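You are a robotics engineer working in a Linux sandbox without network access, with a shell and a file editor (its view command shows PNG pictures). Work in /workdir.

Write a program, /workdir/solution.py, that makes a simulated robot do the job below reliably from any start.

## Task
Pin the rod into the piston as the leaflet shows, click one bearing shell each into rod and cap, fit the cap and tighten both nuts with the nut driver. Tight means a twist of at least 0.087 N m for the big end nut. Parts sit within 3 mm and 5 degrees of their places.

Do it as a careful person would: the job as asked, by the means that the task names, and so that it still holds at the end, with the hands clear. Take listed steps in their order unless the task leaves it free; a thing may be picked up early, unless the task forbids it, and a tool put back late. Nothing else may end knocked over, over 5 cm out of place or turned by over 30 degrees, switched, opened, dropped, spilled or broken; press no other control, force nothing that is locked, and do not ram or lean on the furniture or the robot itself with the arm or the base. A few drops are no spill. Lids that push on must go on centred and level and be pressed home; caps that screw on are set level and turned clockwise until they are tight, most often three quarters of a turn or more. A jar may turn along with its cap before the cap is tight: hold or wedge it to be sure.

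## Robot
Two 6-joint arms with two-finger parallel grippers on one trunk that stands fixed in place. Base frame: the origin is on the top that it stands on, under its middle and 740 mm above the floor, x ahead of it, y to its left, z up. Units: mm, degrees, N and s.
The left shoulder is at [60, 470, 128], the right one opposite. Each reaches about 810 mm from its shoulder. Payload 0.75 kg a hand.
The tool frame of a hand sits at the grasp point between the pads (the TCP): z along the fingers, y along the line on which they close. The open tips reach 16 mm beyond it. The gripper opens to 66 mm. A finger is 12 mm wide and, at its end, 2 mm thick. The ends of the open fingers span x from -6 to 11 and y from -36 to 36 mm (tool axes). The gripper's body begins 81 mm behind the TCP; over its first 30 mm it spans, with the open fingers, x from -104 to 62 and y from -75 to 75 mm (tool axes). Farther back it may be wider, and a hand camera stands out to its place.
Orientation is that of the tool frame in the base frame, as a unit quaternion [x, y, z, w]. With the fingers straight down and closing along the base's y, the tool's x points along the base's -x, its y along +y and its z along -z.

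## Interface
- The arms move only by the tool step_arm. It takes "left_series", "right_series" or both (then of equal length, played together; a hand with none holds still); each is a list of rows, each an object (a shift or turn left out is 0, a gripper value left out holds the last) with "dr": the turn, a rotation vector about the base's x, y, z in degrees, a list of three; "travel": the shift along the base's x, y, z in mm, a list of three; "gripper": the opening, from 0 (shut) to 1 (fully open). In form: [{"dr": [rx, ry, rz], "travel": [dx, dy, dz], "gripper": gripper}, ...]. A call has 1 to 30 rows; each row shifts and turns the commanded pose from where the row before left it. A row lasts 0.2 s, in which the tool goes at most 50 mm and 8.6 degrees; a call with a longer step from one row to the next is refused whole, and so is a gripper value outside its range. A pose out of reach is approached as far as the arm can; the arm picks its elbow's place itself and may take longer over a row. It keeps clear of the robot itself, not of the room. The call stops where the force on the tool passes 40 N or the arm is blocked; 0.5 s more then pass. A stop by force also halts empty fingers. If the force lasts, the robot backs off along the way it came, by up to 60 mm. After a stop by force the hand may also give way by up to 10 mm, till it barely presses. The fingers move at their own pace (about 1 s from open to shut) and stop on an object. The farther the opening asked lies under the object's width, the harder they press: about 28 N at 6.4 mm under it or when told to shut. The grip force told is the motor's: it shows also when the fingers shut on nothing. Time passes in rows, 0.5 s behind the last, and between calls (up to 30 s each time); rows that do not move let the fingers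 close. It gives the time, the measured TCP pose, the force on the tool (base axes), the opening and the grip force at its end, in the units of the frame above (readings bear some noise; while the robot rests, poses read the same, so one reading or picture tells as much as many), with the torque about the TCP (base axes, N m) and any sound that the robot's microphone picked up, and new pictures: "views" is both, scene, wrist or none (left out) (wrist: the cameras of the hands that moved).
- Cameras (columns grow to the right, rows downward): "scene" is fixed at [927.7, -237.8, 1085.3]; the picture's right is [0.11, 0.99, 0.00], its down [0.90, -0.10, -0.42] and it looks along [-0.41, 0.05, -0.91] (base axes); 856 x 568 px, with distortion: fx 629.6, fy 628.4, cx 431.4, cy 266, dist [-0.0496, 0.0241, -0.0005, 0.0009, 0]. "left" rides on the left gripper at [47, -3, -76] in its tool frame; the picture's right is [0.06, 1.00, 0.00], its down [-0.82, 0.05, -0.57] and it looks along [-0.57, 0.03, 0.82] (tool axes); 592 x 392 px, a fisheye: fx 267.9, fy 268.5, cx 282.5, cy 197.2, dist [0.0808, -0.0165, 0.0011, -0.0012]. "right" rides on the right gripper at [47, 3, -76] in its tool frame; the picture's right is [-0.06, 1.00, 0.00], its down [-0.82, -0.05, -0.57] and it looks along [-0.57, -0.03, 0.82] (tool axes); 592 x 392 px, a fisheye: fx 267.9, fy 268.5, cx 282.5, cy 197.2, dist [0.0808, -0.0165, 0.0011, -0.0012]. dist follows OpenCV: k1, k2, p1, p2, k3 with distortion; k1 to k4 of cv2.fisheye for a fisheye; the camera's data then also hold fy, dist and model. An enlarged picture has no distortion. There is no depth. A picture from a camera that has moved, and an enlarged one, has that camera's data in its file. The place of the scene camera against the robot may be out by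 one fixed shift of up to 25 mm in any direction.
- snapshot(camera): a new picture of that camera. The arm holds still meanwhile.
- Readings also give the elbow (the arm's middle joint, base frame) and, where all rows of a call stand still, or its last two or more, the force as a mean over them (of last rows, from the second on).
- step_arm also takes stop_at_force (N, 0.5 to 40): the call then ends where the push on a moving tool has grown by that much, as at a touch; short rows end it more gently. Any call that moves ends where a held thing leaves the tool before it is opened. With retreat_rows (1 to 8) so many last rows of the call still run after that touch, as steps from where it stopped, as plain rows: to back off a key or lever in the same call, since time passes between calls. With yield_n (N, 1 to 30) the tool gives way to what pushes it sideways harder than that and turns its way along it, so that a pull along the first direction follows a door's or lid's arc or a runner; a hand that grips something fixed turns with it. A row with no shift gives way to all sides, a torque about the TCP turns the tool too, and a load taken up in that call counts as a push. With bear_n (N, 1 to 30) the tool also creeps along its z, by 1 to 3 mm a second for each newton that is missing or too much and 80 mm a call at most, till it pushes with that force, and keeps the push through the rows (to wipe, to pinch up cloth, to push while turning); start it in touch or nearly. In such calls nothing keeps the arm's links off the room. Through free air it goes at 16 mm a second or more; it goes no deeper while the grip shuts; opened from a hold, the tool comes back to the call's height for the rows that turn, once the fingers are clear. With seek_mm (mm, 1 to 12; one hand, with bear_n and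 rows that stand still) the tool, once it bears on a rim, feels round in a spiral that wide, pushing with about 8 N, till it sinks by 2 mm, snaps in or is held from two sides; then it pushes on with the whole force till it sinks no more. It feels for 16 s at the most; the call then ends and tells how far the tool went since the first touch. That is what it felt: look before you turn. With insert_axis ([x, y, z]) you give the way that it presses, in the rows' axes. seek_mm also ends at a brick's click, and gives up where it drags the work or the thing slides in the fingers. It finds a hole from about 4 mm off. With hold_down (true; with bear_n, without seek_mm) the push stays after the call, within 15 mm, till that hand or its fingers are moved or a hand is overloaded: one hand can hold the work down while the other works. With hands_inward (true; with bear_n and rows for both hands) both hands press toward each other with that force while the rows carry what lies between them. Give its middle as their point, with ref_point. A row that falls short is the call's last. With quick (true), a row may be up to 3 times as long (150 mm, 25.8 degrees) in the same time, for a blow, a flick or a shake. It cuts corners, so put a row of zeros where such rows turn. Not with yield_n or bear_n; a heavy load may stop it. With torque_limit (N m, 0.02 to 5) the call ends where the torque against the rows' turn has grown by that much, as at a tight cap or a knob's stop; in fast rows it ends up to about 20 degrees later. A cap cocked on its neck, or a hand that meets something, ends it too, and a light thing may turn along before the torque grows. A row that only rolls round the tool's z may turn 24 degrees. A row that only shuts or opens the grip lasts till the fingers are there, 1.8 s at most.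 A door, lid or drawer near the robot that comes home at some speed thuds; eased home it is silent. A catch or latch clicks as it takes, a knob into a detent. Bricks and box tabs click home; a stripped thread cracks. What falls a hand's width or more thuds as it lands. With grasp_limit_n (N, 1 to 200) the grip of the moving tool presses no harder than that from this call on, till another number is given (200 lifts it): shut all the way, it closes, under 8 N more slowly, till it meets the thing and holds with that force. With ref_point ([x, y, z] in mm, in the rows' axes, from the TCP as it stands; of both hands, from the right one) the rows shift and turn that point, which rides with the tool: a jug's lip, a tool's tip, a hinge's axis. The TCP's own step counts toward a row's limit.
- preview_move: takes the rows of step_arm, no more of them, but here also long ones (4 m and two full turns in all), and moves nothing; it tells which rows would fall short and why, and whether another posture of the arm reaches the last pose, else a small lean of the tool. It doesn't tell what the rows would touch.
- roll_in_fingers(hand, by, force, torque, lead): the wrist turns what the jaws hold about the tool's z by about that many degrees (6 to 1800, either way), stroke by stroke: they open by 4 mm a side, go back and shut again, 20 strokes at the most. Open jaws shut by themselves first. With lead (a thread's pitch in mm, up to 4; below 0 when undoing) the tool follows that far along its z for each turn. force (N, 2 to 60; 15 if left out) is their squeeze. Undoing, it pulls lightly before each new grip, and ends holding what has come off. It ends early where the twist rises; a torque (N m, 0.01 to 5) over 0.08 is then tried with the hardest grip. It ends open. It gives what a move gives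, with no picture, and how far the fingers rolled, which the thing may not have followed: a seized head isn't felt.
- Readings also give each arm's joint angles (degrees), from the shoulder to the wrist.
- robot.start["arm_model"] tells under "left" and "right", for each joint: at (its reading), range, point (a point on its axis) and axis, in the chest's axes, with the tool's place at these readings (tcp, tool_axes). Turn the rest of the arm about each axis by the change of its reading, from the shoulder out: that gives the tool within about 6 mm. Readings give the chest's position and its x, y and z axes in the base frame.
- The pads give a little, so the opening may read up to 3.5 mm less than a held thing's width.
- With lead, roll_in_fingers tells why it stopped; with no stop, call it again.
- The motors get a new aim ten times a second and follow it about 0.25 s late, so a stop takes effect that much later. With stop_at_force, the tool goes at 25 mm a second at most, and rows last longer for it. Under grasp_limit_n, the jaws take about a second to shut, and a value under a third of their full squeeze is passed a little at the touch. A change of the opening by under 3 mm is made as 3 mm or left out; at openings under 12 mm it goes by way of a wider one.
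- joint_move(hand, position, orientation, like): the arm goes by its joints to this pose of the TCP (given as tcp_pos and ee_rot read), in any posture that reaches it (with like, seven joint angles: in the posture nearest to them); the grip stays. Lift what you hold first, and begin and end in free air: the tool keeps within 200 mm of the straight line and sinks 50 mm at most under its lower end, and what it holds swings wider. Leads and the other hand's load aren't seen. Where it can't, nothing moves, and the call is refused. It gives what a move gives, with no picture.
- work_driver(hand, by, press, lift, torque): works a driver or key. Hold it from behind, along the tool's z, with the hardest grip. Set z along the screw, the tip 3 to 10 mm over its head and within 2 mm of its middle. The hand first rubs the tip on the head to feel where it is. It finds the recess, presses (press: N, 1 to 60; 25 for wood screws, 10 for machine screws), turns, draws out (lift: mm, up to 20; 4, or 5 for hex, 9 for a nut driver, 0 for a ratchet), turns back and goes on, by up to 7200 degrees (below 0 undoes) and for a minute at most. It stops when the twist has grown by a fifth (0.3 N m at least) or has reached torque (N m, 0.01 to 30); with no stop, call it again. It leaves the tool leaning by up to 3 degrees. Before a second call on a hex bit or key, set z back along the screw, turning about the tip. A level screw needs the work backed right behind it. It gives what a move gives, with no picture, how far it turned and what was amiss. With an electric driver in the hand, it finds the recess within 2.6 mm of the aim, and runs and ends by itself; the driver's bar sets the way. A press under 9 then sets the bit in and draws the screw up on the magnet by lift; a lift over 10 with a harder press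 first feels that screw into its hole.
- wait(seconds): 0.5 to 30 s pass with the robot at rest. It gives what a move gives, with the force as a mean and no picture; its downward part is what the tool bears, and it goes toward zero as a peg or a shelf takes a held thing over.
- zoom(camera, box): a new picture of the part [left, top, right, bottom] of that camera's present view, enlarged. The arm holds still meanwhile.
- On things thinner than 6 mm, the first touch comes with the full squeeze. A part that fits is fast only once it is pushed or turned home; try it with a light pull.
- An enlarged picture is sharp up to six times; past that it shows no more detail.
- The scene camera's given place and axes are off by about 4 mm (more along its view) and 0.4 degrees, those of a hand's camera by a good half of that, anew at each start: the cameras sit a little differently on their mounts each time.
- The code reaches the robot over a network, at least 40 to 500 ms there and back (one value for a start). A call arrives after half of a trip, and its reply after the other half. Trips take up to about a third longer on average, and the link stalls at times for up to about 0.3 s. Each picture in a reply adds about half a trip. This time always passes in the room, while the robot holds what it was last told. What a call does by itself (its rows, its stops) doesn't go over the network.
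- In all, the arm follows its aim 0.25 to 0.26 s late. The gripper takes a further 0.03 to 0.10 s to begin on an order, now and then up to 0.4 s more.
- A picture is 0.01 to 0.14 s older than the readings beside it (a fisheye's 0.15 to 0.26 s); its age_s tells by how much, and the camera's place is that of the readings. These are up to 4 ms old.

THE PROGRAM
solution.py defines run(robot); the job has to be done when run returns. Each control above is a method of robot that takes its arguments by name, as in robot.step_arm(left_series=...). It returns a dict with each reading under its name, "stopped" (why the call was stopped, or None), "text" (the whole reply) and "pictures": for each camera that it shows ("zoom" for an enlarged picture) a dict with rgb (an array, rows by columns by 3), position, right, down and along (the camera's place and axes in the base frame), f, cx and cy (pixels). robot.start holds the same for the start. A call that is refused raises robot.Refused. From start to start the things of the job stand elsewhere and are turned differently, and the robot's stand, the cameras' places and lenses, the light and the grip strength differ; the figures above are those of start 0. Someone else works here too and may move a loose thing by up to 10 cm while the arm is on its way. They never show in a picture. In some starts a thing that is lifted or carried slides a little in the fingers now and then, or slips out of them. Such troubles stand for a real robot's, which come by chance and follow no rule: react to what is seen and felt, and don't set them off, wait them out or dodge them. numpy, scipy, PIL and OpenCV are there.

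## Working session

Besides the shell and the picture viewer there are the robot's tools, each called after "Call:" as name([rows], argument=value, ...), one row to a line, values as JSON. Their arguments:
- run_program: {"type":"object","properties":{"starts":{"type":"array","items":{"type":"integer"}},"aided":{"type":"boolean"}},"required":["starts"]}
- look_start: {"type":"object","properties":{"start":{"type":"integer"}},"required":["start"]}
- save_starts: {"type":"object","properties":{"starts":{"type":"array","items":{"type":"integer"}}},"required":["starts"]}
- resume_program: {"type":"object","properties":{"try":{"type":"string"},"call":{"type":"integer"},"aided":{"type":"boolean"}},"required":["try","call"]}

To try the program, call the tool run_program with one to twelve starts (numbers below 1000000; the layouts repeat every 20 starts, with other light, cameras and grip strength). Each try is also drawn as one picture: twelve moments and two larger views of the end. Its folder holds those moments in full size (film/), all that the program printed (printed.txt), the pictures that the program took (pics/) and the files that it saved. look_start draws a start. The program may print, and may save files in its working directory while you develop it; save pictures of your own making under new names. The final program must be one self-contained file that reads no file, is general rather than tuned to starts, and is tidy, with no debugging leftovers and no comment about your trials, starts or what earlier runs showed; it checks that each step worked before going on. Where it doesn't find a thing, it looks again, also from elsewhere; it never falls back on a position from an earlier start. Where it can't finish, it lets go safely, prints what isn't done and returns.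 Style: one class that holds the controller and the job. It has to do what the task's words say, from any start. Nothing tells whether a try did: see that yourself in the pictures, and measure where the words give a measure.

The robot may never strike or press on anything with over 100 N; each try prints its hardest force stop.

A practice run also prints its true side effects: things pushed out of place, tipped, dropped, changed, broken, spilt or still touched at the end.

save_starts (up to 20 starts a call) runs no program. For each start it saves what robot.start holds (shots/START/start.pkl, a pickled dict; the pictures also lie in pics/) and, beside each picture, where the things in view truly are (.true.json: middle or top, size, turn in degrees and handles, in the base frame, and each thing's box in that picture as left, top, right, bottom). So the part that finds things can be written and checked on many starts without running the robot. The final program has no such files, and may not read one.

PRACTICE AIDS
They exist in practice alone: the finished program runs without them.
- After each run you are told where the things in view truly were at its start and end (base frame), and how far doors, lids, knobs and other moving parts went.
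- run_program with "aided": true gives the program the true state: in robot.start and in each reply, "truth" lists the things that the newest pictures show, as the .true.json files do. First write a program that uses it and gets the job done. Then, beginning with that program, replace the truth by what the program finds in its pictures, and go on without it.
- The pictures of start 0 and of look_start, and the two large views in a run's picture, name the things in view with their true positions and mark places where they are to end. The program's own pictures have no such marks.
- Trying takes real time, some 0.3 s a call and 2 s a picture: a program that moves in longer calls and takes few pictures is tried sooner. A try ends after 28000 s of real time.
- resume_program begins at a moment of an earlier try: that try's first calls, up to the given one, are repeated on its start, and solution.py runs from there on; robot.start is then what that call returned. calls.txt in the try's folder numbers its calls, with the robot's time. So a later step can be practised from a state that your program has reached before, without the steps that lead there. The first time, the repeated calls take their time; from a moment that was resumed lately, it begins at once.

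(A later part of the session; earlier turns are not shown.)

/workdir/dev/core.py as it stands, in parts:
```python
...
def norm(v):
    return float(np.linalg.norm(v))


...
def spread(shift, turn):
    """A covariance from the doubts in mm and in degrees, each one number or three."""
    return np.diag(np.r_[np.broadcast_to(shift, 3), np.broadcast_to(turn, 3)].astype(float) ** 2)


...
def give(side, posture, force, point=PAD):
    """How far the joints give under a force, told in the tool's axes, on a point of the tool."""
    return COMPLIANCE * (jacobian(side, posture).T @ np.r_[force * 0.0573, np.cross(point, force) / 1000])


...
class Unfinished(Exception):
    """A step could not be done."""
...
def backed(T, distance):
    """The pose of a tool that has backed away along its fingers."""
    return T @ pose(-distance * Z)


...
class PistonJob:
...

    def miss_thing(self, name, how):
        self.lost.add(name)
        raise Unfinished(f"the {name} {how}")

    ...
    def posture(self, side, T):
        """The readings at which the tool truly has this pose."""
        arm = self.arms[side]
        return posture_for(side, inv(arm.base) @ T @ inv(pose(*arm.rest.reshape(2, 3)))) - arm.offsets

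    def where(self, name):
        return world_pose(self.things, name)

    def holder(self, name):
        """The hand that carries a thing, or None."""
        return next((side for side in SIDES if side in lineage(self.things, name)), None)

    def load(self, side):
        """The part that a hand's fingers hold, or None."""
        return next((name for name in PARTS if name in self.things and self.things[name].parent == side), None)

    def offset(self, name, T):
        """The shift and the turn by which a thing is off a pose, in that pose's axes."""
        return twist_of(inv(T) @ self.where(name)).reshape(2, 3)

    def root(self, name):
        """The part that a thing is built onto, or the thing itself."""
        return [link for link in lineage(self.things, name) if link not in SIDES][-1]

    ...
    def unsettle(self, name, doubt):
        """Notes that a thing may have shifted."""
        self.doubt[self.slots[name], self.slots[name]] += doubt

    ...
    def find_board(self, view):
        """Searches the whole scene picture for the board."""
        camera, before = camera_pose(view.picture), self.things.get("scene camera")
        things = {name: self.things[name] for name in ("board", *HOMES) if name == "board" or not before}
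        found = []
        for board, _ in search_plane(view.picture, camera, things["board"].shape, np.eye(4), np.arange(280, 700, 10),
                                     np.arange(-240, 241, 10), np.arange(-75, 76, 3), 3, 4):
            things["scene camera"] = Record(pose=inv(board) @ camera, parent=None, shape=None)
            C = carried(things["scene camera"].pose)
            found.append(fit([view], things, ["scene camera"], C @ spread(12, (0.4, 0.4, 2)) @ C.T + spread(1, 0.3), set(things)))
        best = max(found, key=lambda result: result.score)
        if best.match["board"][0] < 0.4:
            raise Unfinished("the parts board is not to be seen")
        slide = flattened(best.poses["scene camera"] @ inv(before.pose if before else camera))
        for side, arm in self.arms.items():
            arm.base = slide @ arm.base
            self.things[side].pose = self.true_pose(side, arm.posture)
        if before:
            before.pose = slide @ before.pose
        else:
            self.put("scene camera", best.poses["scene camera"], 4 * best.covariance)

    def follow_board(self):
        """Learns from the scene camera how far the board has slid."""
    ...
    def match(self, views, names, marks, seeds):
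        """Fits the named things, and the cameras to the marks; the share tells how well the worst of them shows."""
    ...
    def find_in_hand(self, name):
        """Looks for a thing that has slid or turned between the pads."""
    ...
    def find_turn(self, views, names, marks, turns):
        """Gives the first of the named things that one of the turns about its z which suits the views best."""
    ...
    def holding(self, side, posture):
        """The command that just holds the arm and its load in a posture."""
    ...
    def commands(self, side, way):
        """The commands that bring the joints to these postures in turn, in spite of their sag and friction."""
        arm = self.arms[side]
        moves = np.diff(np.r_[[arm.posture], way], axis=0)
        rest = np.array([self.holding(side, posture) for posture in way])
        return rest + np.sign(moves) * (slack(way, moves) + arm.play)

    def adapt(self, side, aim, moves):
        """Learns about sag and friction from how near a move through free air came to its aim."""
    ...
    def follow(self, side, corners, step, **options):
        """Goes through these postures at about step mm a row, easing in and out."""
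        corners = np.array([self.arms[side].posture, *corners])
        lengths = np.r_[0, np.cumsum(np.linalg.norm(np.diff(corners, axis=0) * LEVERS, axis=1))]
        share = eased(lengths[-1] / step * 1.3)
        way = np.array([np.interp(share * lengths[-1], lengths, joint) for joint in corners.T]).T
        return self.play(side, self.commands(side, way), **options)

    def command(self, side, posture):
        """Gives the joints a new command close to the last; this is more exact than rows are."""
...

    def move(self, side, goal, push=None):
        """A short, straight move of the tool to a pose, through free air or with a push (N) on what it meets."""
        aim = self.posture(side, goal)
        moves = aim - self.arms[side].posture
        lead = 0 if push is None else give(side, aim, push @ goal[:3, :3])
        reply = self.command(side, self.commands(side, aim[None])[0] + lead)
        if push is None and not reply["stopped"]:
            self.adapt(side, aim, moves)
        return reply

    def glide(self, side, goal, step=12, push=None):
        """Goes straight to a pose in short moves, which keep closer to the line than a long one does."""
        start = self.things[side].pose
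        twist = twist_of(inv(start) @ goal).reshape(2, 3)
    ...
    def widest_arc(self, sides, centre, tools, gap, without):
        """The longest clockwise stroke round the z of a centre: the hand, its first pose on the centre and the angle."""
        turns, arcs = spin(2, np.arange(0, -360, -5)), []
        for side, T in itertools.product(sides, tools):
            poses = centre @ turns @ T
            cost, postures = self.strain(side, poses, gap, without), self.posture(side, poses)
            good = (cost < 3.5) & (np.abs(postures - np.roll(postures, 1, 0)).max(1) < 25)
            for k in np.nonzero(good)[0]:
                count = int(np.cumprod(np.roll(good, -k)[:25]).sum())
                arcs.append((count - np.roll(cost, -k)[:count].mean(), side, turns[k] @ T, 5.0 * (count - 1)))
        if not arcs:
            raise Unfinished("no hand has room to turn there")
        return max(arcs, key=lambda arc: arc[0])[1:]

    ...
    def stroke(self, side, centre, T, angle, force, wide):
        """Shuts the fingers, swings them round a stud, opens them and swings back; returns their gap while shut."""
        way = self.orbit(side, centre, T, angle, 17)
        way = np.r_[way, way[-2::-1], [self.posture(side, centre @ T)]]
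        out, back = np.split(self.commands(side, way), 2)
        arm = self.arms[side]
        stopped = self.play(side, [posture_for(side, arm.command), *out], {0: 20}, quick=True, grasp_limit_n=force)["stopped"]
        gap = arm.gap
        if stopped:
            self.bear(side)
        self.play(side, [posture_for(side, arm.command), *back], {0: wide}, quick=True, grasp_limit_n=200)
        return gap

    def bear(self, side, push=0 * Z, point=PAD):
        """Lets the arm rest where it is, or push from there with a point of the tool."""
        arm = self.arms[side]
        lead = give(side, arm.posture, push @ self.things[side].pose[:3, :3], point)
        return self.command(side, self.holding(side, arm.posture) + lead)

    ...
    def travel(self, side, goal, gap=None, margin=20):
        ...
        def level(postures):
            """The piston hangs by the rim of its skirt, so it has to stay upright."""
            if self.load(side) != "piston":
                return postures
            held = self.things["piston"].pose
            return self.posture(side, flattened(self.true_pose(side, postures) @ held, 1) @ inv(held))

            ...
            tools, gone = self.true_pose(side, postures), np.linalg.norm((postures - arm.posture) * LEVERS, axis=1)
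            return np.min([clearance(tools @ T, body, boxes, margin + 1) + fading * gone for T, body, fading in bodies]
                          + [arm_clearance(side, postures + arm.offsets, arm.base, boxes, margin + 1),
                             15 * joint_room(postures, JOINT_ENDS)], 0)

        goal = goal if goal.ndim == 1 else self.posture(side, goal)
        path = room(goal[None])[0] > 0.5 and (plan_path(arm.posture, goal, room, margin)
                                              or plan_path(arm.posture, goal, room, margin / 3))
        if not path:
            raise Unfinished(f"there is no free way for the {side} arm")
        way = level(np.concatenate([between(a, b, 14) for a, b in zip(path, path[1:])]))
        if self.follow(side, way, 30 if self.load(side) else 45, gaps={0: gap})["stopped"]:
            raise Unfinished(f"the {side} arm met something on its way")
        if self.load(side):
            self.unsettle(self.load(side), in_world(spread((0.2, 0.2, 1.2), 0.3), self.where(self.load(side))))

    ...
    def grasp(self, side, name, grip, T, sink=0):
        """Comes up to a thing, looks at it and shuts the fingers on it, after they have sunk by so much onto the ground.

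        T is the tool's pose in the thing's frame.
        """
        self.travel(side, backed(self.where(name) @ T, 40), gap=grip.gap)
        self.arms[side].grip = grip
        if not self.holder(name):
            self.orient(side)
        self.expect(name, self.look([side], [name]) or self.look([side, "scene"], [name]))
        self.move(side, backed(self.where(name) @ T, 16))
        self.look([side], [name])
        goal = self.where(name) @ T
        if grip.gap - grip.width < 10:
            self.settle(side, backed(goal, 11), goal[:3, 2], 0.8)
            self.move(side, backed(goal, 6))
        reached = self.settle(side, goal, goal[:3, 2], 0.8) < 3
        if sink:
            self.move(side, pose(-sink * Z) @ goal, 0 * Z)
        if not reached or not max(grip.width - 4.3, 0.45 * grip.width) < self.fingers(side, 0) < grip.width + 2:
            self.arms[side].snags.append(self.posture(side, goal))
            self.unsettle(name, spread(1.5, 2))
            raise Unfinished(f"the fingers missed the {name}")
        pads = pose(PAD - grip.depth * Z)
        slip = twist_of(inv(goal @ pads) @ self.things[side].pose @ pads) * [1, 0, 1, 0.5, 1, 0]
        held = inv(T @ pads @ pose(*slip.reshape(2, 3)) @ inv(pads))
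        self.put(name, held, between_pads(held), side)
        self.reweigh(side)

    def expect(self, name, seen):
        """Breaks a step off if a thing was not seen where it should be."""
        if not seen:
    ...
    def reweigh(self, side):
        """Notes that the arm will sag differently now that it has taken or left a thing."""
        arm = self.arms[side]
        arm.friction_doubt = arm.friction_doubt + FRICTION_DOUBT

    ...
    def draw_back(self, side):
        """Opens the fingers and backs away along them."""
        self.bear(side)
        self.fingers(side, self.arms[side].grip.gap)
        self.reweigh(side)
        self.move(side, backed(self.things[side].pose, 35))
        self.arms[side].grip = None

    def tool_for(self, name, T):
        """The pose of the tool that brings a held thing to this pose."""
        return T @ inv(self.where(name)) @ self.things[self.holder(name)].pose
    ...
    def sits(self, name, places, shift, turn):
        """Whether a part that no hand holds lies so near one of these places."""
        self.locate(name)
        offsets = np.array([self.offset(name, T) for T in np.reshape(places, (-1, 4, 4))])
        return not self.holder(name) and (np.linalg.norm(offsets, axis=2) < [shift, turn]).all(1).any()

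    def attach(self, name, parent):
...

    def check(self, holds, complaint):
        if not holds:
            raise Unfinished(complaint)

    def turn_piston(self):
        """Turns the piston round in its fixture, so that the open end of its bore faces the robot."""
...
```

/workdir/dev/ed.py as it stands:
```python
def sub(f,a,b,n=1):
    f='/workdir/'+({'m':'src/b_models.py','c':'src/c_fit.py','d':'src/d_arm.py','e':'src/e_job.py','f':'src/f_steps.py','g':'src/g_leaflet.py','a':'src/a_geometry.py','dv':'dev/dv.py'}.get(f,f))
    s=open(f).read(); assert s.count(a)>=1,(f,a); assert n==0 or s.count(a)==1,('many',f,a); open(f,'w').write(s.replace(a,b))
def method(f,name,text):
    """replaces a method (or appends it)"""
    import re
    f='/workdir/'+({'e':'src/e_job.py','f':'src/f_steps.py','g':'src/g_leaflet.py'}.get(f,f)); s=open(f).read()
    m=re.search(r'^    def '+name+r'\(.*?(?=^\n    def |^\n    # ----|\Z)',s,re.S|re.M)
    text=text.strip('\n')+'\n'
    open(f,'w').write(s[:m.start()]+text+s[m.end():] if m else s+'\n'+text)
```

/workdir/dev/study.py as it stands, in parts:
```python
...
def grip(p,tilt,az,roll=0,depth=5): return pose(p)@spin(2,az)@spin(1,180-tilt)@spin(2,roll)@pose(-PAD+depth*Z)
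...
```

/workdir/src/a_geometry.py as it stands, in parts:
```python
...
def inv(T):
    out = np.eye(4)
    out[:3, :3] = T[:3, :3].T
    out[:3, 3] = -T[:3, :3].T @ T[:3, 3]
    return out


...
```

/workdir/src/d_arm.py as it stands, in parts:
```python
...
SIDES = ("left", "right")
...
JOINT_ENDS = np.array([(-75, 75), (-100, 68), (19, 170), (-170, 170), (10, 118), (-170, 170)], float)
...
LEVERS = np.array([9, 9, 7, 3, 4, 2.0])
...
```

```bash
cd /workdir; for d in 13 17 3 2 10 6; do echo == $d; grep -E "DROP|TROUBLE|located|NONE|RESULT" runs/063_start$d/log.txt | cut -c1-200 | awk '!s[$3 $4 $5 $6 $7]++' | head -22; done; cat dev/dry.py | head -90
```

```text
== 13
[56 t75] DROP piston [-54.75  -1.3   56.29   0.84  -0.48  -4.19]
[58 t78] TROUBLE Unfinished('the piston slipped out of the fingers') miss_thing:1139 < take_in:1134 < take_in:19 < drop:9 < lift:17
[180 t301] TROUBLE Unfinished('the piston is not to be found') check:2105 < locate:2017 < locate:94 < sits:2059 < turn_piston:2110
[195 t327] located piston [-59.24  -1.47   9.49   0.49 -14.99  -4.25]
[195 t327] TROUBLE Unfinished('there is no free way for the left arm') travel:1645 < travel:60 < grasp:1733 < fetch:1970 < turn_piston:2112
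[201 t334] RESULT piston there is no free way for the left arm
[223 t359] DROP rod [ -70.02 -160.78  185.32   -0.22    0.07    0.27]
[225 t365] TROUBLE Unfinished('the rod slipped out of the fingers') miss_thing:1139 < take_in:1134 < take_in:19 < drop:9 < lift:17
[239 t381] located rod [ -70.12 -159.63  151.91    0.08    0.1    -0.31]
[282 t459] RESULT rod None
[314 t510] DROP pin [  60.46 -149.71   61.06    0.02   -0.04   -0.04]
[316 t513] TROUBLE Unfinished('the pin slipped out of the fingers') miss_thing:1139 < take_in:1134 < take_in:19 < drop:9 < lift:17
[330 t530] located pin [  60.94 -149.84   34.37    0.32    0.2     0.1 ]
[378 t600] RESULT pin None
== 17
[56 t82] DROP piston [-55.35  -0.2   56.82   0.97  -0.39  -4.23]
[58 t86] TROUBLE Unfinished('the piston slipped out of the fingers') miss_thing:1139 < take_in:1134 < take_in:19 < drop:9 < lift:17
[76 t115] located piston [-56.26   0.25   9.85   0.62 -15.62  -3.85]
[76 t115] choose piston NONE 0.0 0.0s
[76 t115] TROUBLE Unfinished('no hand can bring the piston to its place') check:2105 < fetch:1966 < turn_piston:2112 < logged:70
[87 t127] RESULT piston no hand can bring the piston to its place
[110 t154] DROP rod [ -69.58 -159.67  195.33   -0.07   -0.08    0.24]
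[112 t158] NOT DROPPED 17.0
[126 t179] TROUBLE Unfinished('the rod is not where it should be') miss_thing:1139 < expect:1760 < grasp:1737 < hand_over:1816 < fetch:1974
[524 t1115] RESULT rod the rod is not to be found
[543 t1151] DROP pin [ 12.35 -88.1  258.55  25.13 -11.74   5.92]
[545 t1154] TROUBLE Unfinished('the pin slipped out of the fingers') miss_thing:1139 < take_in:1134 < take_in:19 < drop:9 < follow:13
[577 t1207] located pin [  -2.85 -265.46   24.      0.01    0.01  -44.4 ]
[617 t1282] RESULT pin None
== 3
[54 t88] DROP piston [-55.02  -0.42  56.93   0.82  -0.22  -3.85]
[56 t92] TROUBLE Unfinished('the piston slipped out of the fingers') miss_thing:1139 < take_in:1134 < take_in:19 < drop:9 < lift:17
[74 t124] located piston [-57.     0.39   9.94   0.36 -15.69  -2.99]
[74 t124] choose piston NONE 0.0 0.0s
[74 t124] TROUBLE Unfinished('no hand can bring the piston to its place') check:2105 < fetch:1966 < turn_piston:2112 < logged:70
[85 t138] RESULT piston no hand can bring the piston to its place
[105 t177] DROP rod [-116.97 -148.13  335.92    5.65  -31.61   33.91]
[107 t181] TROUBLE Unfinished('the rod slipped out of the fingers') miss_thing:1139 < take_in:1134 < take_in:19 < drop:9 < follow:13
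[132 t227] located rod [-168.71   37.9    25.01  -98.05   44.89   98.07]
[160 t272] RESULT rod None
[201 t338] DROP pin [  6.99 -98.77 271.8   14.6  -21.67  13.45]
[203 t342] TROUBLE Unfinished('the pin slipped out of the fingers') miss_thing:1139 < take_in:1134 < take_in:19 < drop:9 < follow:13
[222 t370] located pin [  42.27 -113.09   24.     -0.     -0.01   -5.86]
[268 t470] RESULT pin None
== 2
[57 t81] DROP shell 1 [-136.93  -60.33  278.39    3.8    -5.07    7.69]
[59 t84] TROUBLE Unfinished('the shell 1 slipped out of the fingers') miss_thing:1139 < take_in:1134 < take_in:19 < drop:9 < follow:13
[77 t114] located shell 1 [-124.32  -76.19   38.51   -0.02    0.02   72.34]
[126 t167] RESULT shell None
[131 t180] located nut 1 [-63.26  98.05  15.06   0.    -0.01  18.94]
[150 t200] DROP nut 1 [-88.87  73.12  66.17  -2.19   0.23   5.99]
[152 t203] TROUBLE Unfinished('the nut 1 slipped out of the fingers') miss_thing:1139 < take_in:1134 < take_in:19 < drop:9 < follow:13
[166 t220] located nut 1 [-88.34  73.71  15.17  -0.17   0.08   6.19]
[187 t248] RESULT nut None
[213 t281] DROP driver [ 19.04 242.15  67.8    0.12   3.72  -6.58]
[215 t284] TROUBLE Unfinished('the driver slipped out of the fingers') miss_thing:1139 < take_in:1134 < take_in:19 < drop:9 < follow:13
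[229 t300] located driver [ 19.67 239.77  15.01   0.04  -0.02  -8.21]
[265 t337] RESULT driver None
[283 t364] DROP cap [  4.37  97.23 236.42  24.62 -59.84 -49.32]
[285 t366] TROUBLE Unfinished('the cap slipped out of the fingers') miss_thing:1139 < take_in:1134 < take_in:19 < drop:9 < follow:13
[303 t389] located cap [ -6.08 105.69  43.98   0.    -0.   -30.95]
[303 t389] choose cap NONE 0.0 0.1s
[303 t389] TROUBLE Unfinished('no hand can bring the cap to its place') check:2105 < fetch:1966 < step:24 < logged:70
[314 t400] RESULT cap no hand can bring the cap to its place
== 10
[55 t76] DROP shell 1 [  60.01 -270.28   74.79    6.63   -0.37    0.32]
[57 t80] TROUBLE Unfinished('the shell 1 slipped out of the fingers') miss_thing:1139 < take_in:1134 < take_in:19 < drop:9 < lift:17
[71 t98] located shell 1 [  61.36 -269.97   47.32    5.39    2.34   -4.  ]
[140 t195] RESULT shell None
[145 t209] located nut 1 [-153.89  -26.49   15.1    -0.06   -0.03  -36.8 ]
[165 t240] DROP nut 1 [ -92.17  -55.43  183.11   22.84   -2.47 -100.33]
[167 t243] TROUBLE Unfinished('the nut 1 slipped out of the fingers') miss_thing:1139 < take_in:1134 < take_in:19 < drop:9 < follow:13
[192 t280] located nut 1 [-63.42 110.84  15.04  -0.03  -0.06 -99.99]
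[222 t326] located nut 1 [-101.9   272.54   15.04    0.01   -0.01  -71.8 ]
[297 t421] RESULT nut None
[326 t461] DROP driver [ 20.52 280.04  53.15   1.37  -0.41  12.  ]
[328 t464] NOT DROPPED 26.8
[329 t467] TROUBLE Unfinished('the driver slipped out of the fingers') miss_thing:1139 < take_in:1134 < take_in:19 < play:1453 < follow:1491
[436 t672] located driver [-325.87  208.78   13.2    76.13   60.39   59.2 ]
[436 t672] choose driver NONE 0.0 0.2s
[436 t672] TROUBLE Unfinished('no hand can bring the driver to its place') check:2105 < fetch:1966 < fetch_driver:2368 < stow_driver:2446 < driver:30
[447 t684] RESULT driver no hand can bring the driver to its place
[464 t708] DROP cap [-56.95 177.01 183.35 -30.1  -44.52 -35.32]
[466 t711] TROUBLE Unfinished('the cap slipped out of the fingers') miss_thing:1139 < take_in:1134 < take_in:19 < drop:9 < follow:13
[484 t738] located cap [-11.07 125.51  25.    32.91  85.59 -32.83]
[484 t738] choose cap NONE 0.0 0.1s
[495 t749] RESULT cap no hand can bring the cap to its place
== 6
[58 t87] DROP shell 1 [  60.68 -270.78   73.61    1.1     0.08   -0.38]
[60 t91] TROUBLE Unfinished('the shell 1 slipped out of the fingers') miss_thing:1139 < take_in:1134 < take_in:19 < drop:9 < lift:17
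[74 t113] located shell 1 [  63.13 -269.93   46.67   -3.52    0.73   -1.29]
[150 t223] RESULT shell None
[155 t237] located nut 1 [-32.12 243.17  15.05   0.05  -0.01  17.29]
[177 t268] DROP nut 1 [-44.58 238.91  39.89  -0.18   0.07  18.6 ]
[179 t271] TROUBLE Unfinished('the nut 1 slipped out of the fingers') miss_thing:1139 < take_in:1134 < take_in:19 < drop:9 < follow:13
[193 t291] located nut 1 [-45.56 239.89  14.77  -0.04   0.04  18.82]
[211 t320] RESULT nut None
[236 t357] DROP driver [ 20.81 280.42  53.31   0.83  -1.77   1.95]
[238 t362] TROUBLE Unfinished('the driver slipped out of the fingers') miss_thing:1139 < take_in:1134 < take_in:19 < drop:9 < lift:17
[257 t393] located driver [ -1.81 300.03  28.8   80.97 -46.58 -46.57]
[269 t408] TROUBLE Unfinished('the driver is not where it should be') miss_thing:1139 < expect:1760 < grasp:1737 < fetch:1970 < fetch_driver:2368
[282 t431] located driver [  9.26 290.32  35.75  80.45 -55.58 -51.84]
[423 t726] RESULT driver the driver is not to be found
[448 t770] DROP cap [ -57.85  208.47  231.7   117.12  -34.83 -100.67]
[450 t772] NOT DROPPED 19.9
[474 t830] TROUBLE Unfinished('the fingers missed the cap') grasp:1750 < hand_over:1816 < fetch:1974 < step:24 < logged:70
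[536 t938] RESULT cap None
[536 t938] TROUBLE Unfinished('there is no free way for the left arm') travel:1645 < travel:60 < put_down:1846 < lay_aside:1860 < withdraw:2514
"""kinematic dry run of the whole job"""
from off import *
import json,sys
class Dry(Dev):
    quiet=True
    def log(s,*a):
        l=' '.join(map(str,a)); s.lines.append(l)
        if not s.quiet: print(l,flush=True)
    def at(s,side,q):
        if joint_room(q,JOINT_ENDS)<0: s.log('WARN range',side,q)
        s.note_posture(side,np.array(q)); return dict(stopped=None)
    def follow(s,side,corners,step,gaps={},**o):
        c=np.array([s.arms[side].posture,*corners]); s.length+=np.linalg.norm(np.diff(c,axis=0)*LEVERS,axis=1).sum()
        if np.abs(np.diff(c,axis=0)).max()>40: s.log('WARN jump')
        if gaps.get(0) is not None: s.arms[side].gap=gaps[0]
        return s.at(side,corners[-1])
    def move(s,side,goal,push=None): return s.at(side,s.posture(side,goal))
    def play(s,side,commands,*a,**o): return s.at(side,commands[-1]+sag(commands[-1]))
    def bear(s,*a,**o): pass
    def pause(s): pass
    def orient(s,side): pass
    def follow_board(s): pass
    def find_leaflet(s,v): pass
    def view(s,*a): pass
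    def look(s,*a,**o): return True
    def save(s,t): pass
    def locate(s,name): s.lost.discard(name)
    def prepare(s): pass
    def fingers(s,side,gap):
        a=s.arms[side]; a.gap=a.grip.width-1.5 if gap==0 and a.grip else gap; return a.gap
    def settle(s,side,goal,*a,**o): s.move(side,goal); return 0
    def press_shell(s,name,host): super().press_shell(name,host); return True
    def stroke(s,*a): return 30
    def look_at_stud(s,cameras,end,names,*a):
        if names==['driver'] and s.things['driver'].parent=='rod' and s.height('driver')<24.85:
            s.things['driver'].pose=s.things['driver'].pose@screwed(-min(40,(24.85-s.height('driver'))*360))
        return True
    def offset(s,*a): return PistonJob.offset(s,*a)
    def rod_offset(s): return PistonJob.rod_offset(s)
    def advance(s,*a,**o): return PistonJob.advance(s,*a,**o)
def dry(k,quiet=True):
    J=layout(k); J.__class__=Dry; del J.log; J.lines=[]; J.length=0; J.quiet=quiet
    tr=json.load(open(glob.glob(f'/workdir/shots/{k}/pics/*scene.true.json')[0]))['things']
    P=[(apply(inv(BOARD[k]),t['centre']),t['yaw']) for t in tr if t['name']=='big end nut']
    yaw=turn_of(BOARD[k])[2]
    for (p,y),n in zip(P,NUTS): J.put(n,pose((*p[:2],ground_at(p)),(0,0,y-yaw)),spread(1,1))
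    return J
if __name__=='__main__':
    a,b=map(int,sys.argv[1].split('-')); import io,contextlib
    for k in (map(int,sys.argv[2].split(',')) if len(sys.argv)>2 else range(20)):
        J=dry(k,len(sys.argv)<4); t=time.time()
        if a>1: J.things['piston'].pose=spin(2,180)
        if a>2: J.things['rod'].pose=pose(166*Z)
        if a>4: J.put('pin',pose(46*Z),spread(1,1),'piston')
        if a>5: J.put('shell 2',np.eye(4),spread(1,1),'rod')
        if a>6: J.put('shell 1',np.eye(4),spread(1,1),'cap')
        if a>7: J.put('cap',spin(0,180),spread(1,1),'rod')
        J.done=a; J.stop_at=b+1
        with contextlib.redirect_stdout(io.StringIO() if J.quiet else sys.stdout): J.run()
        print(k,'done' if J.done>b else f'FAILED {J.done}',f'{time.time()-t:.0f}s len {J.length/1000:.1f}',' | '.join(' '.join(l.split()[1:l.split().index(next(w for w in l.split()[1:] if '.' in w))+1]) for l in J.lines if l.startswith('choose')),*{l[:110] for l in J.lines if l.startswith(('WARN','TROUBLE'))},flush=True)
```

```bash
cd /workdir; cat src/c_fit.py
```

```text
# ---------------------------------------------------------------- fitting things to pictures
# Things form a tree: each has a pose in the frame of its parent (None is the world) and a shape. A view
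# is a picture with the name of what carries its camera and the camera's pose on that.

def lineage(things, name):
    return [] if name is None else [name] + lineage(things, things[name].parent)


def world_pose(things, name):
    return functools.reduce(np.matmul, [things[n].pose for n in lineage(things, name)[::-1]], np.eye(4))


def spread(shift, turn):
    """A covariance from the doubts in mm and in degrees, each one number or three."""
    return np.diag(np.r_[np.broadcast_to(shift, 3), np.broadcast_to(turn, 3)].astype(float) ** 2)


def carried(T):
    """The matrix that turns a small twist in a frame into the same move, told in the frame T of it."""
    R = T[:3, :3].T
    out = np.kron(np.eye(2), R)
    out[:3, 3:] = R @ np.cross(np.eye(3), T[:3, 3]).T * np.pi / 180
    return out


def edge_rows(views, things, free, used, spacing):
    """For each view, the model edges that it should show, how they move with the free things and how far off they may be."""
    names = [name for name in things if things[name].shape is not None]
    places = {name: world_pose(things, name) for name in things}
    out = []
    for view in views:
        camera = places[view.carrier] @ view.mount
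        bodies = [(things[n].shape if n in used else blind(things[n].shape), places[n]) for n in names]
        rows = []
        for name, index in zip(names, visible_edges(view.picture, camera, bodies, spacing)):
            if not len(index):
                continue
            shape, L = things[name].shape, inv(camera) @ places[name]
            pixels, normals = edge_pixels(view.picture, L, shape, index)
            local, points = apply(L, shape.points[index]), apply(places[name], shape.points[index])
            slope = np.stack([((project(view.picture, local + 0.01 * e) - pixels) * normals).sum(1) * 100
                              for e in camera[:3, :3]], 1)
            J = [np.zeros((len(index), 0))]
            for mover in free:
                sign = (mover in lineage(things, name)) - (mover in lineage(things, view.carrier))
                R, arm = places[mover][:3, :3], points - places[mover][:3, 3]
                J += [sign * slope @ R, sign * np.cross(arm, slope) @ R * np.pi / 180]
            rows.append((pixels, normals, np.concatenate(J, 1), np.full(len(index), name, object),
                         np.maximum(0.17 * np.linalg.norm(slope, axis=1), 1.3)))
        if rows:
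            out.append((view.picture, *map(np.concatenate, zip(*rows))))
    return out


def edge_evidence(rows, reach):
    """The edges found near the model's: offsets, how good each is, the Jacobian, the owners and the tolerances."""
    found = [edge_candidates(*row[:3], reach, 3 + reach // 8) for row in rows]
    offsets, strength = map(np.concatenate, zip(*found))
    quality = np.minimum(strength / 3.5, 1) ** 2 * (strength / np.maximum(strength.max(1, keepdims=True), 1e-6)) ** 0.3
    return offsets, quality, *map(np.concatenate, list(zip(*rows))[3:])


def settle_on_edges(offsets, quality, J, starts, widths, pull, stiffness):
    """Robust fits from several starts at once, against a prior at pull: moves, scores and precisions."""
    x, every = starts, np.arange(len(J))
    outer = (J[:, :, None] * J[:, None, :]).reshape(len(J), -1)
    offsets, quality = offsets.astype(np.float32), quality.astype(np.float32)
    for share in (0.5, 0.3, 0.2, 0.12, 0.07, 0.03, 0, 0):
        scale = np.maximum(share * widths, 1.1).astype(np.float32)
        miss = (offsets - (x @ J.T).astype(np.float32)[:, :, None]) / scale[:, None]
        weight = quality / (1 + miss * miss) ** 2
        chosen = weight.argmax(2)
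        weight = weight.max(2)
        trust = weight / (3 * scale ** 2)
        precision = (trust @ outer).reshape(len(x), J.shape[1], -1) + stiffness
        x = np.linalg.solve(precision, ((trust * offsets[every, chosen]) @ J + stiffness @ pull)[..., None])[..., 0]
    return x, weight.sum(1) / 2 - ((x - pull) @ stiffness * (x - pull)).sum(1) / 2, precision


def fit(views, things, free, prior, used, seed=0, tries=40):
    """Fits the free things to the pictures' edges; prior is the covariance of their twists, each in its own frame.

    Only the edges of the used things count, and a seed above 0 begins at a random place. Returns the poses, their
    twists and covariance, a score and, for each used thing, the share and the number of edge points that met an edge.
    """
    stiffness, doubt, dice = np.linalg.inv(prior), prior, np.random.default_rng(seed)
    expected = {name: things[name].pose for name in free}
    things = {name: Record(**vars(thing)) for name, thing in things.items()}
    result = Record(covariance=prior, score=0.0, match={})
    if seed:
        doubt = prior / 2
        for name, twist in zip(free, dice.multivariate_normal(np.zeros(len(prior)), prior).reshape(-1, 2, 3)):
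            things[name].pose = things[name].pose @ pose(*twist)
    for _ in range(5):
        rows = edge_rows(views, things, free, used, 4.0)
        if not rows:
            break
        J = np.concatenate([r[3] for r in rows])
        widths = np.sqrt((J @ doubt * J).sum(1))
        reach = int(np.clip(2.5 * np.percentile(widths, 80), 4, 48))
        offsets, quality, J, owners, tolerances = edge_evidence(rows, reach)
        pull = np.concatenate([twist_of(inv(things[name].pose) @ expected[name]) for name in free])
        starts = dice.multivariate_normal(np.zeros(len(pull)), doubt, tries if reach > 5 else 1, check_valid="ignore")
        starts[0] = 0
        moves, scores, precisions = settle_on_edges(offsets, quality, J, starts, widths, pull, stiffness)
        best = scores.argmax()
        for k, name in enumerate(free):
            things[name].pose = things[name].pose @ pose(*moves[best, 6 * k:6 * k + 6].reshape(2, 3))
        met = ((np.abs(offsets - (J @ moves[best])[:, None]) < tolerances[:, None]) & (quality > 0.25)).any(1)
        result = Record(covariance=np.linalg.inv(precisions[best]), score=float(scores[best]),
                        match={name: (float(met[owners == name].mean()), int(met[owners == name].sum()))
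                               for name in set(owners)})
        if reach <= 6 and np.percentile(np.abs(J @ moves[best]), 90) < 1.5:
            break
        doubt = 0.05 * doubt + 0.05 * np.outer(moves[best], moves[best]) + result.covariance
    result.poses = {name: things[name].pose for name in free}
    result.twists = np.concatenate([twist_of(inv(expected[name]) @ things[name].pose) for name in free])
    return result


def edge_maps(picture, tolerance):
    """For eight directions, how clearly an edge with that normal passes near each pixel."""
    tones = edge_image(picture)
    gx, gy = (cv2.Sobel(tones, cv2.CV_32F, *order) / 8 for order in ((1, 0), (0, 1)))
    xx, xy, yy = (cv2.GaussianBlur(p.mean(2), (0, 0), 1) for p in (gx * gx, gx * gy, gy * gy))
    maps = []
    for angle in np.arange(8) * np.pi / 8:
        c, s = np.float32([np.cos(angle), np.sin(angle)])
        power = np.maximum(c * c * xx + 2 * c * s * xy + s * s * yy, 0)
        edge = np.minimum(np.sqrt(power) / 6, 1) * (power / (xx + yy + 0.5)) ** 5
        edge = cv2.GaussianBlur(cv2.dilate(edge, np.ones((2 * tolerance + 1,) * 2)), (0, 0), 0.6 * tolerance + 0.3)
        edge = edge - 0.7 * cv2.blur(edge, (12 * tolerance + 13,) * 2)
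        edge[[0, -1]], edge[:, [0, -1]] = 0, 0
        maps.append(edge)
    return np.array(maps)


def search_plane(picture, camera, shape, base, xs, ys, yaws, tolerance, count, covers=(), points=200):
    """The best few places for a shape that stands at pose(x, y, yaw) @ base, in a picture without distortion."""
    maps = edge_maps(picture, tolerance)
    height, width = maps.shape[1:]
    K = np.array([[picture["f"], 0, picture["cx"]], [0, picture.get("fy", picture["f"]), picture["cy"]], [0, 0, 1]])
    grid = np.stack(np.meshgrid(xs, ys, [0]), -1).reshape(-1, 3).astype(float)
    middle = grid.mean(0)
    offsets = ((grid - middle) @ camera[:3, :3] @ K.T).astype(np.float32)
    everywhere = dict(picture, rgb=np.zeros((9999, 9999, 0)), cx=5000, cy=5000)
    scores = []
    for yaw in yaws:
        T = pose(middle, (0, 0, yaw)) @ base
        index = visible_edges(everywhere, camera, [(shape, T), *covers], 2.0 * tolerance)[0]
        index = index[::len(index) // points + 1]
        normals = edge_pixels(picture, inv(camera) @ T, shape, index)[1]
        bins = np.round(np.arctan2(normals[:, 1], normals[:, 0]) * 8 / np.pi).astype(int) % 8
        u, v, w = (apply(inv(camera) @ T, shape.points[index]) @ K.T).astype(np.float32).T[:, :, None] + offsets.T[:, None]
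        w = np.maximum(w, 1)
        column, row = (u / w + 0.5).clip(0, width - 1).astype(int), (v / w + 0.5).clip(0, height - 1).astype(int)
        scores.append(maps[bins[:, None], row, column].sum(0) / max(len(index), 1))
    scores = np.array(scores).reshape(len(yaws), len(ys), len(xs))
    peaks = np.argwhere(scores == maximum_filter(scores, 5))
    peaks = peaks[np.argsort(-scores[tuple(peaks.T)])[:count]]
    return [(pose((xs[i], ys[j], 0), (0, 0, yaws[k])) @ base, float(scores[k, j, i])) for k, j, i in peaks]


def from_above(values, picture, camera, height, step):
    """A picture's values on a grid at this height round the board, that grid, and where the picture covers it."""
    grid = np.stack(np.meshgrid(np.arange(-420, 175, step), np.arange(-600, 600, step), [height]), -1)[:, :, 0]
    local = apply(inv(camera), grid)
    pixels = project(picture, local).reshape(*grid.shape[:2], 2).astype(np.float32)
    pixels[unit(local)[..., 2] < 0.5] = -9
    inside = ((pixels > 2) & (pixels < np.array(values.shape[::-1]) - 3)).all(2)
    return cv2.remap(values, pixels, None, cv2.INTER_LINEAR, borderMode=cv2.BORDER_REPLICATE), grid, inside


def peaks_of(score, grid, apart, least):
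    peaks = (score == maximum_filter(score, apart)) & (score > least)
    return sorted(zip(score[peaks], grid[peaks]), key=lambda spot: -spot[0])


def brass_spots(picture, camera, height):
    """The places at this height where something small and brass coloured shows, the clearest first."""
    red, green, blue = np.log(picture["rgb"].astype(np.float32) + 10).transpose(2, 0, 1)
    brass = green - blue - 2 * np.maximum(red - green - 0.38, 0) - np.maximum(green - red, 0)
    flat, grid, inside = from_above(brass, picture, camera, height, 1.5)
    flat = cv2.GaussianBlur(flat, (0, 0), 1.5)
    score = flat - cv2.morphologyEx(flat, cv2.MORPH_OPEN, cv2.getStructuringElement(cv2.MORPH_ELLIPSE, (17, 17)))
    board = (np.abs(grid[..., 0] + 20) < 145) & (np.abs(grid[..., 1]) < 325)
    return peaks_of(np.minimum(score, flat - np.median(flat[board])) * inside, grid, 11, 0.3)


def changed_spots(picture, earlier, camera, known):
    """The places where a picture differs from an earlier one, the clearest first, apart from the known sets of points."""
    now, before = edge_image(picture), edge_image(earlier)
    before = before * np.median(now / before, (0, 1))
    change = np.maximum(now - cv2.dilate(before, np.ones((3, 3))), cv2.erode(before, np.ones((3, 3))) - now).max(2)
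    change = np.clip(change / 10 - 0.7, 0, 1).astype(np.float32)
    for points in known:
        cv2.fillConvexPoly(change, cv2.convexHull(project(picture, apply(inv(camera), points)).astype(np.int32)), 0)
    flat, grid, inside = from_above(change, picture, camera, 20, 3)
    return peaks_of(cv2.GaussianBlur(flat * inside, (0, 0), 4), grid, 25, 0.06)


def straightened(picture):
    """The scene picture without its lens distortion."""
    K = np.array([[picture["f"], 0, picture["cx"]], [0, picture.get("fy", picture["f"]), picture["cy"]], [0, 0, 1]])
    flat = {key: value for key, value in picture.items() if key not in ("dist", "model", "tones")}
    return dict(flat, rgb=cv2.undistort(np.ascontiguousarray(picture["rgb"]), K, np.array(picture.get("dist", np.zeros(5)))))
```

```bash
cd /workdir; cp -r src old/src_063; cd dev; python - <<'E'
from ed import *
method('e','move','''
    def move(self, side, goal, push=None):
        """A short, straight move of the tool to a pose, through free air or with a push (N) on what it meets."""
        now, aim = self.arms[side].posture, self.posture(side, goal)
        aim[3::2] = np.clip(now + (aim - now + 180) % 360 - 180, *JOINT_ENDS.T)[3::2]
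        self.check(np.abs(aim - now).max() < 50, f"the {side} arm would have to swing round")
        lead = 0 if push is None else give(side, aim, push @ goal[:3, :3])
        reply = self.command(side, self.commands(side, aim[None])[0] + lead)
        if push is None:
            self.check(not reply["stopped"], f"the {side} hand met something")
            self.adapt(side, aim, aim - now)
        return reply
''')
sub('e','''        if self.follow(side, way, 30 if self.load(side) else 45, gaps={0: gap})["stopped"]:
            raise Unfinished(f"the {side} arm met something on its way")
''','''        stopped = self.follow(side, way, 30 if self.load(side) else 45, gaps={0: gap})["stopped"]
        self.check(not stopped and norm((arm.posture - goal) * LEVERS) < 40, f"the {side} arm did not get to its goal")
''')
sub('e','''        if not path:
            raise Unfinished(f"there is no free way for the {side} arm")
''','''        self.check(path, f"there is no free way for the {side} arm")
''')
sub('e','''            if self.load(side) != "piston":
                return postures
''','''            if self.load(side) != "piston" or not arm.grip.final:
                return postures
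''')
sub('e','''        if not arcs:
            raise Unfinished("no hand has room to turn there")
''','''        self.check(arcs, "no hand has room to turn there")
''')
sub('e','''        if best.match["board"][0] < 0.4:
            raise Unfinished("the parts board is not to be seen")
''','''        self.check(best.match["board"][0] > 0.4, "the parts board is not to be seen")
''')
sub('g','''    def check(self, holds, complaint):
        if not holds:
            raise Unfinished(complaint)

''','')
sub('e','''    def miss_thing(self, name, how):''','''    def check(self, holds, complaint):
        if not holds:
            raise Unfinished(complaint)

    def miss_thing(self, name, how):''')
sub('e','''            return True
        self.follow_board()
        for name in set(map(self.root, astray)):
            if self.things[name].parent in SIDES:
                self.find_in_hand(name)
            else:
                self.unsettle(name, spread(1.2, 1.5))
        self.find_turn(views, names, marks, turns)
''','''            return True
        camera = views[0].carrier
        expected = {name: inv(self.where(camera)) @ self.where(name) for name in names}
        self.follow_board()
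        for name in set(map(self.root, astray)):
            if self.things[name].parent in SIDES:
                self.find_in_hand(name)
            else:
                self.unsettle(name, spread(1.2, 1.5))
        for name, T in expected.items():
            self.check(self.near(name, self.where(camera) @ T, 12, 12), f"the {name} has moved")
        self.find_turn(views, names, marks, turns)
''')
sub('e','''    def root(self, name):''','''    def near(self, name, places, shift, turn):
        """Whether a thing is within so many mm and degrees of one of these places."""
        offsets = np.array([self.offset(name, T) for T in np.reshape(places, (-1, 4, 4))])
        return (np.linalg.norm(offsets, axis=2) < [shift, turn]).all(1).any()

    def root(self, name):''')
sub('f','''        offsets = np.array([self.offset(name, T) for T in np.reshape(places, (-1, 4, 4))])
        return not self.holder(name) and (np.linalg.norm(offsets, axis=2) < [shift, turn]).all(1).any()
''','''        return not self.holder(name) and self.near(name, places, shift, turn)
''')
sub('f','''        self.reweigh(side)
        self.move(side, backed(self.things[side].pose, 35))
        self.arms[side].grip = None
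''','''        self.arms[side].grip = None
        self.reweigh(side)
        self.move(side, backed(self.things[side].pose, 35))
''')
sub('g','''            self.bear(side)
            if arm.grip and''','''            self.command(side, self.holding(side, arm.posture).clip(*(JOINT_ENDS + [0.1, -0.1]).T))
            if arm.grip and''')
E
grep -n "shove\|\.move(" ../src/*.py | grep -v "def " | cut -c1-170
```

```text
../src/e_job.py:604:            self.move(side, start @ pose(*twist * (k + 1) / count), push)
../src/e_job.py:613:            self.move(side, pose(-rest * way) @ goal, force * way)
../src/e_job.py:666:                self.move(side, self.true_pose(side, aim - moves))
../src/e_job.py:667:            self.move(side, goal)
../src/f_steps.py:25:        self.move(side, backed(self.where(name) @ T, 16))
../src/f_steps.py:30:            self.move(side, backed(goal, 6))
../src/f_steps.py:33:            self.move(side, pose(-sink * Z) @ goal, 0 * Z)
../src/f_steps.py:72:        self.move(side, backed(self.things[side].pose, 35))
../src/f_steps.py:167:        self.move(side, pose(5 * unit(way[0])) @ start, 0 * Z)
../src/f_steps.py:360:        self.move(self.holder(name), self.tool_for(name, T), force * way)
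../src/g_leaflet.py:85:            self.move(side, self.tool_for("pin", out_by(62)))
../src/g_leaflet.py:111:            out = self.shove(side, self.where("piston") @ T, X, 3, 11)
../src/g_leaflet.py:113:            self.move(side, self.where("piston") @ pose((out + 13) * X) @ T)
../src/g_leaflet.py:163:            if self.move(side, pose(-1 * Z) @ self.where(host) @ T, -force * Z)["stopped"] or self.clicks > clicks:
../src/g_leaflet.py:166:        self.move(side, pose(20 * Z) @ self.where(host) @ T)
../src/g_leaflet.py:190:            self.move(side, self.tool_for("cap", above(STUD_TOP + 8)))
../src/g_leaflet.py:244:            self.move(side, self.tool_for(name, above(6)))
../src/g_leaflet.py:284:            self.move(side, self.tool_for("driver", above(5)))
../src/g_leaflet.py:291:            self.move(side, self.tool_for("driver", above(13)))
../src/g_leaflet.py:351:            self.move(side, self.tool_for("driver", above(HOLDER_DEPTH + 6)))
```

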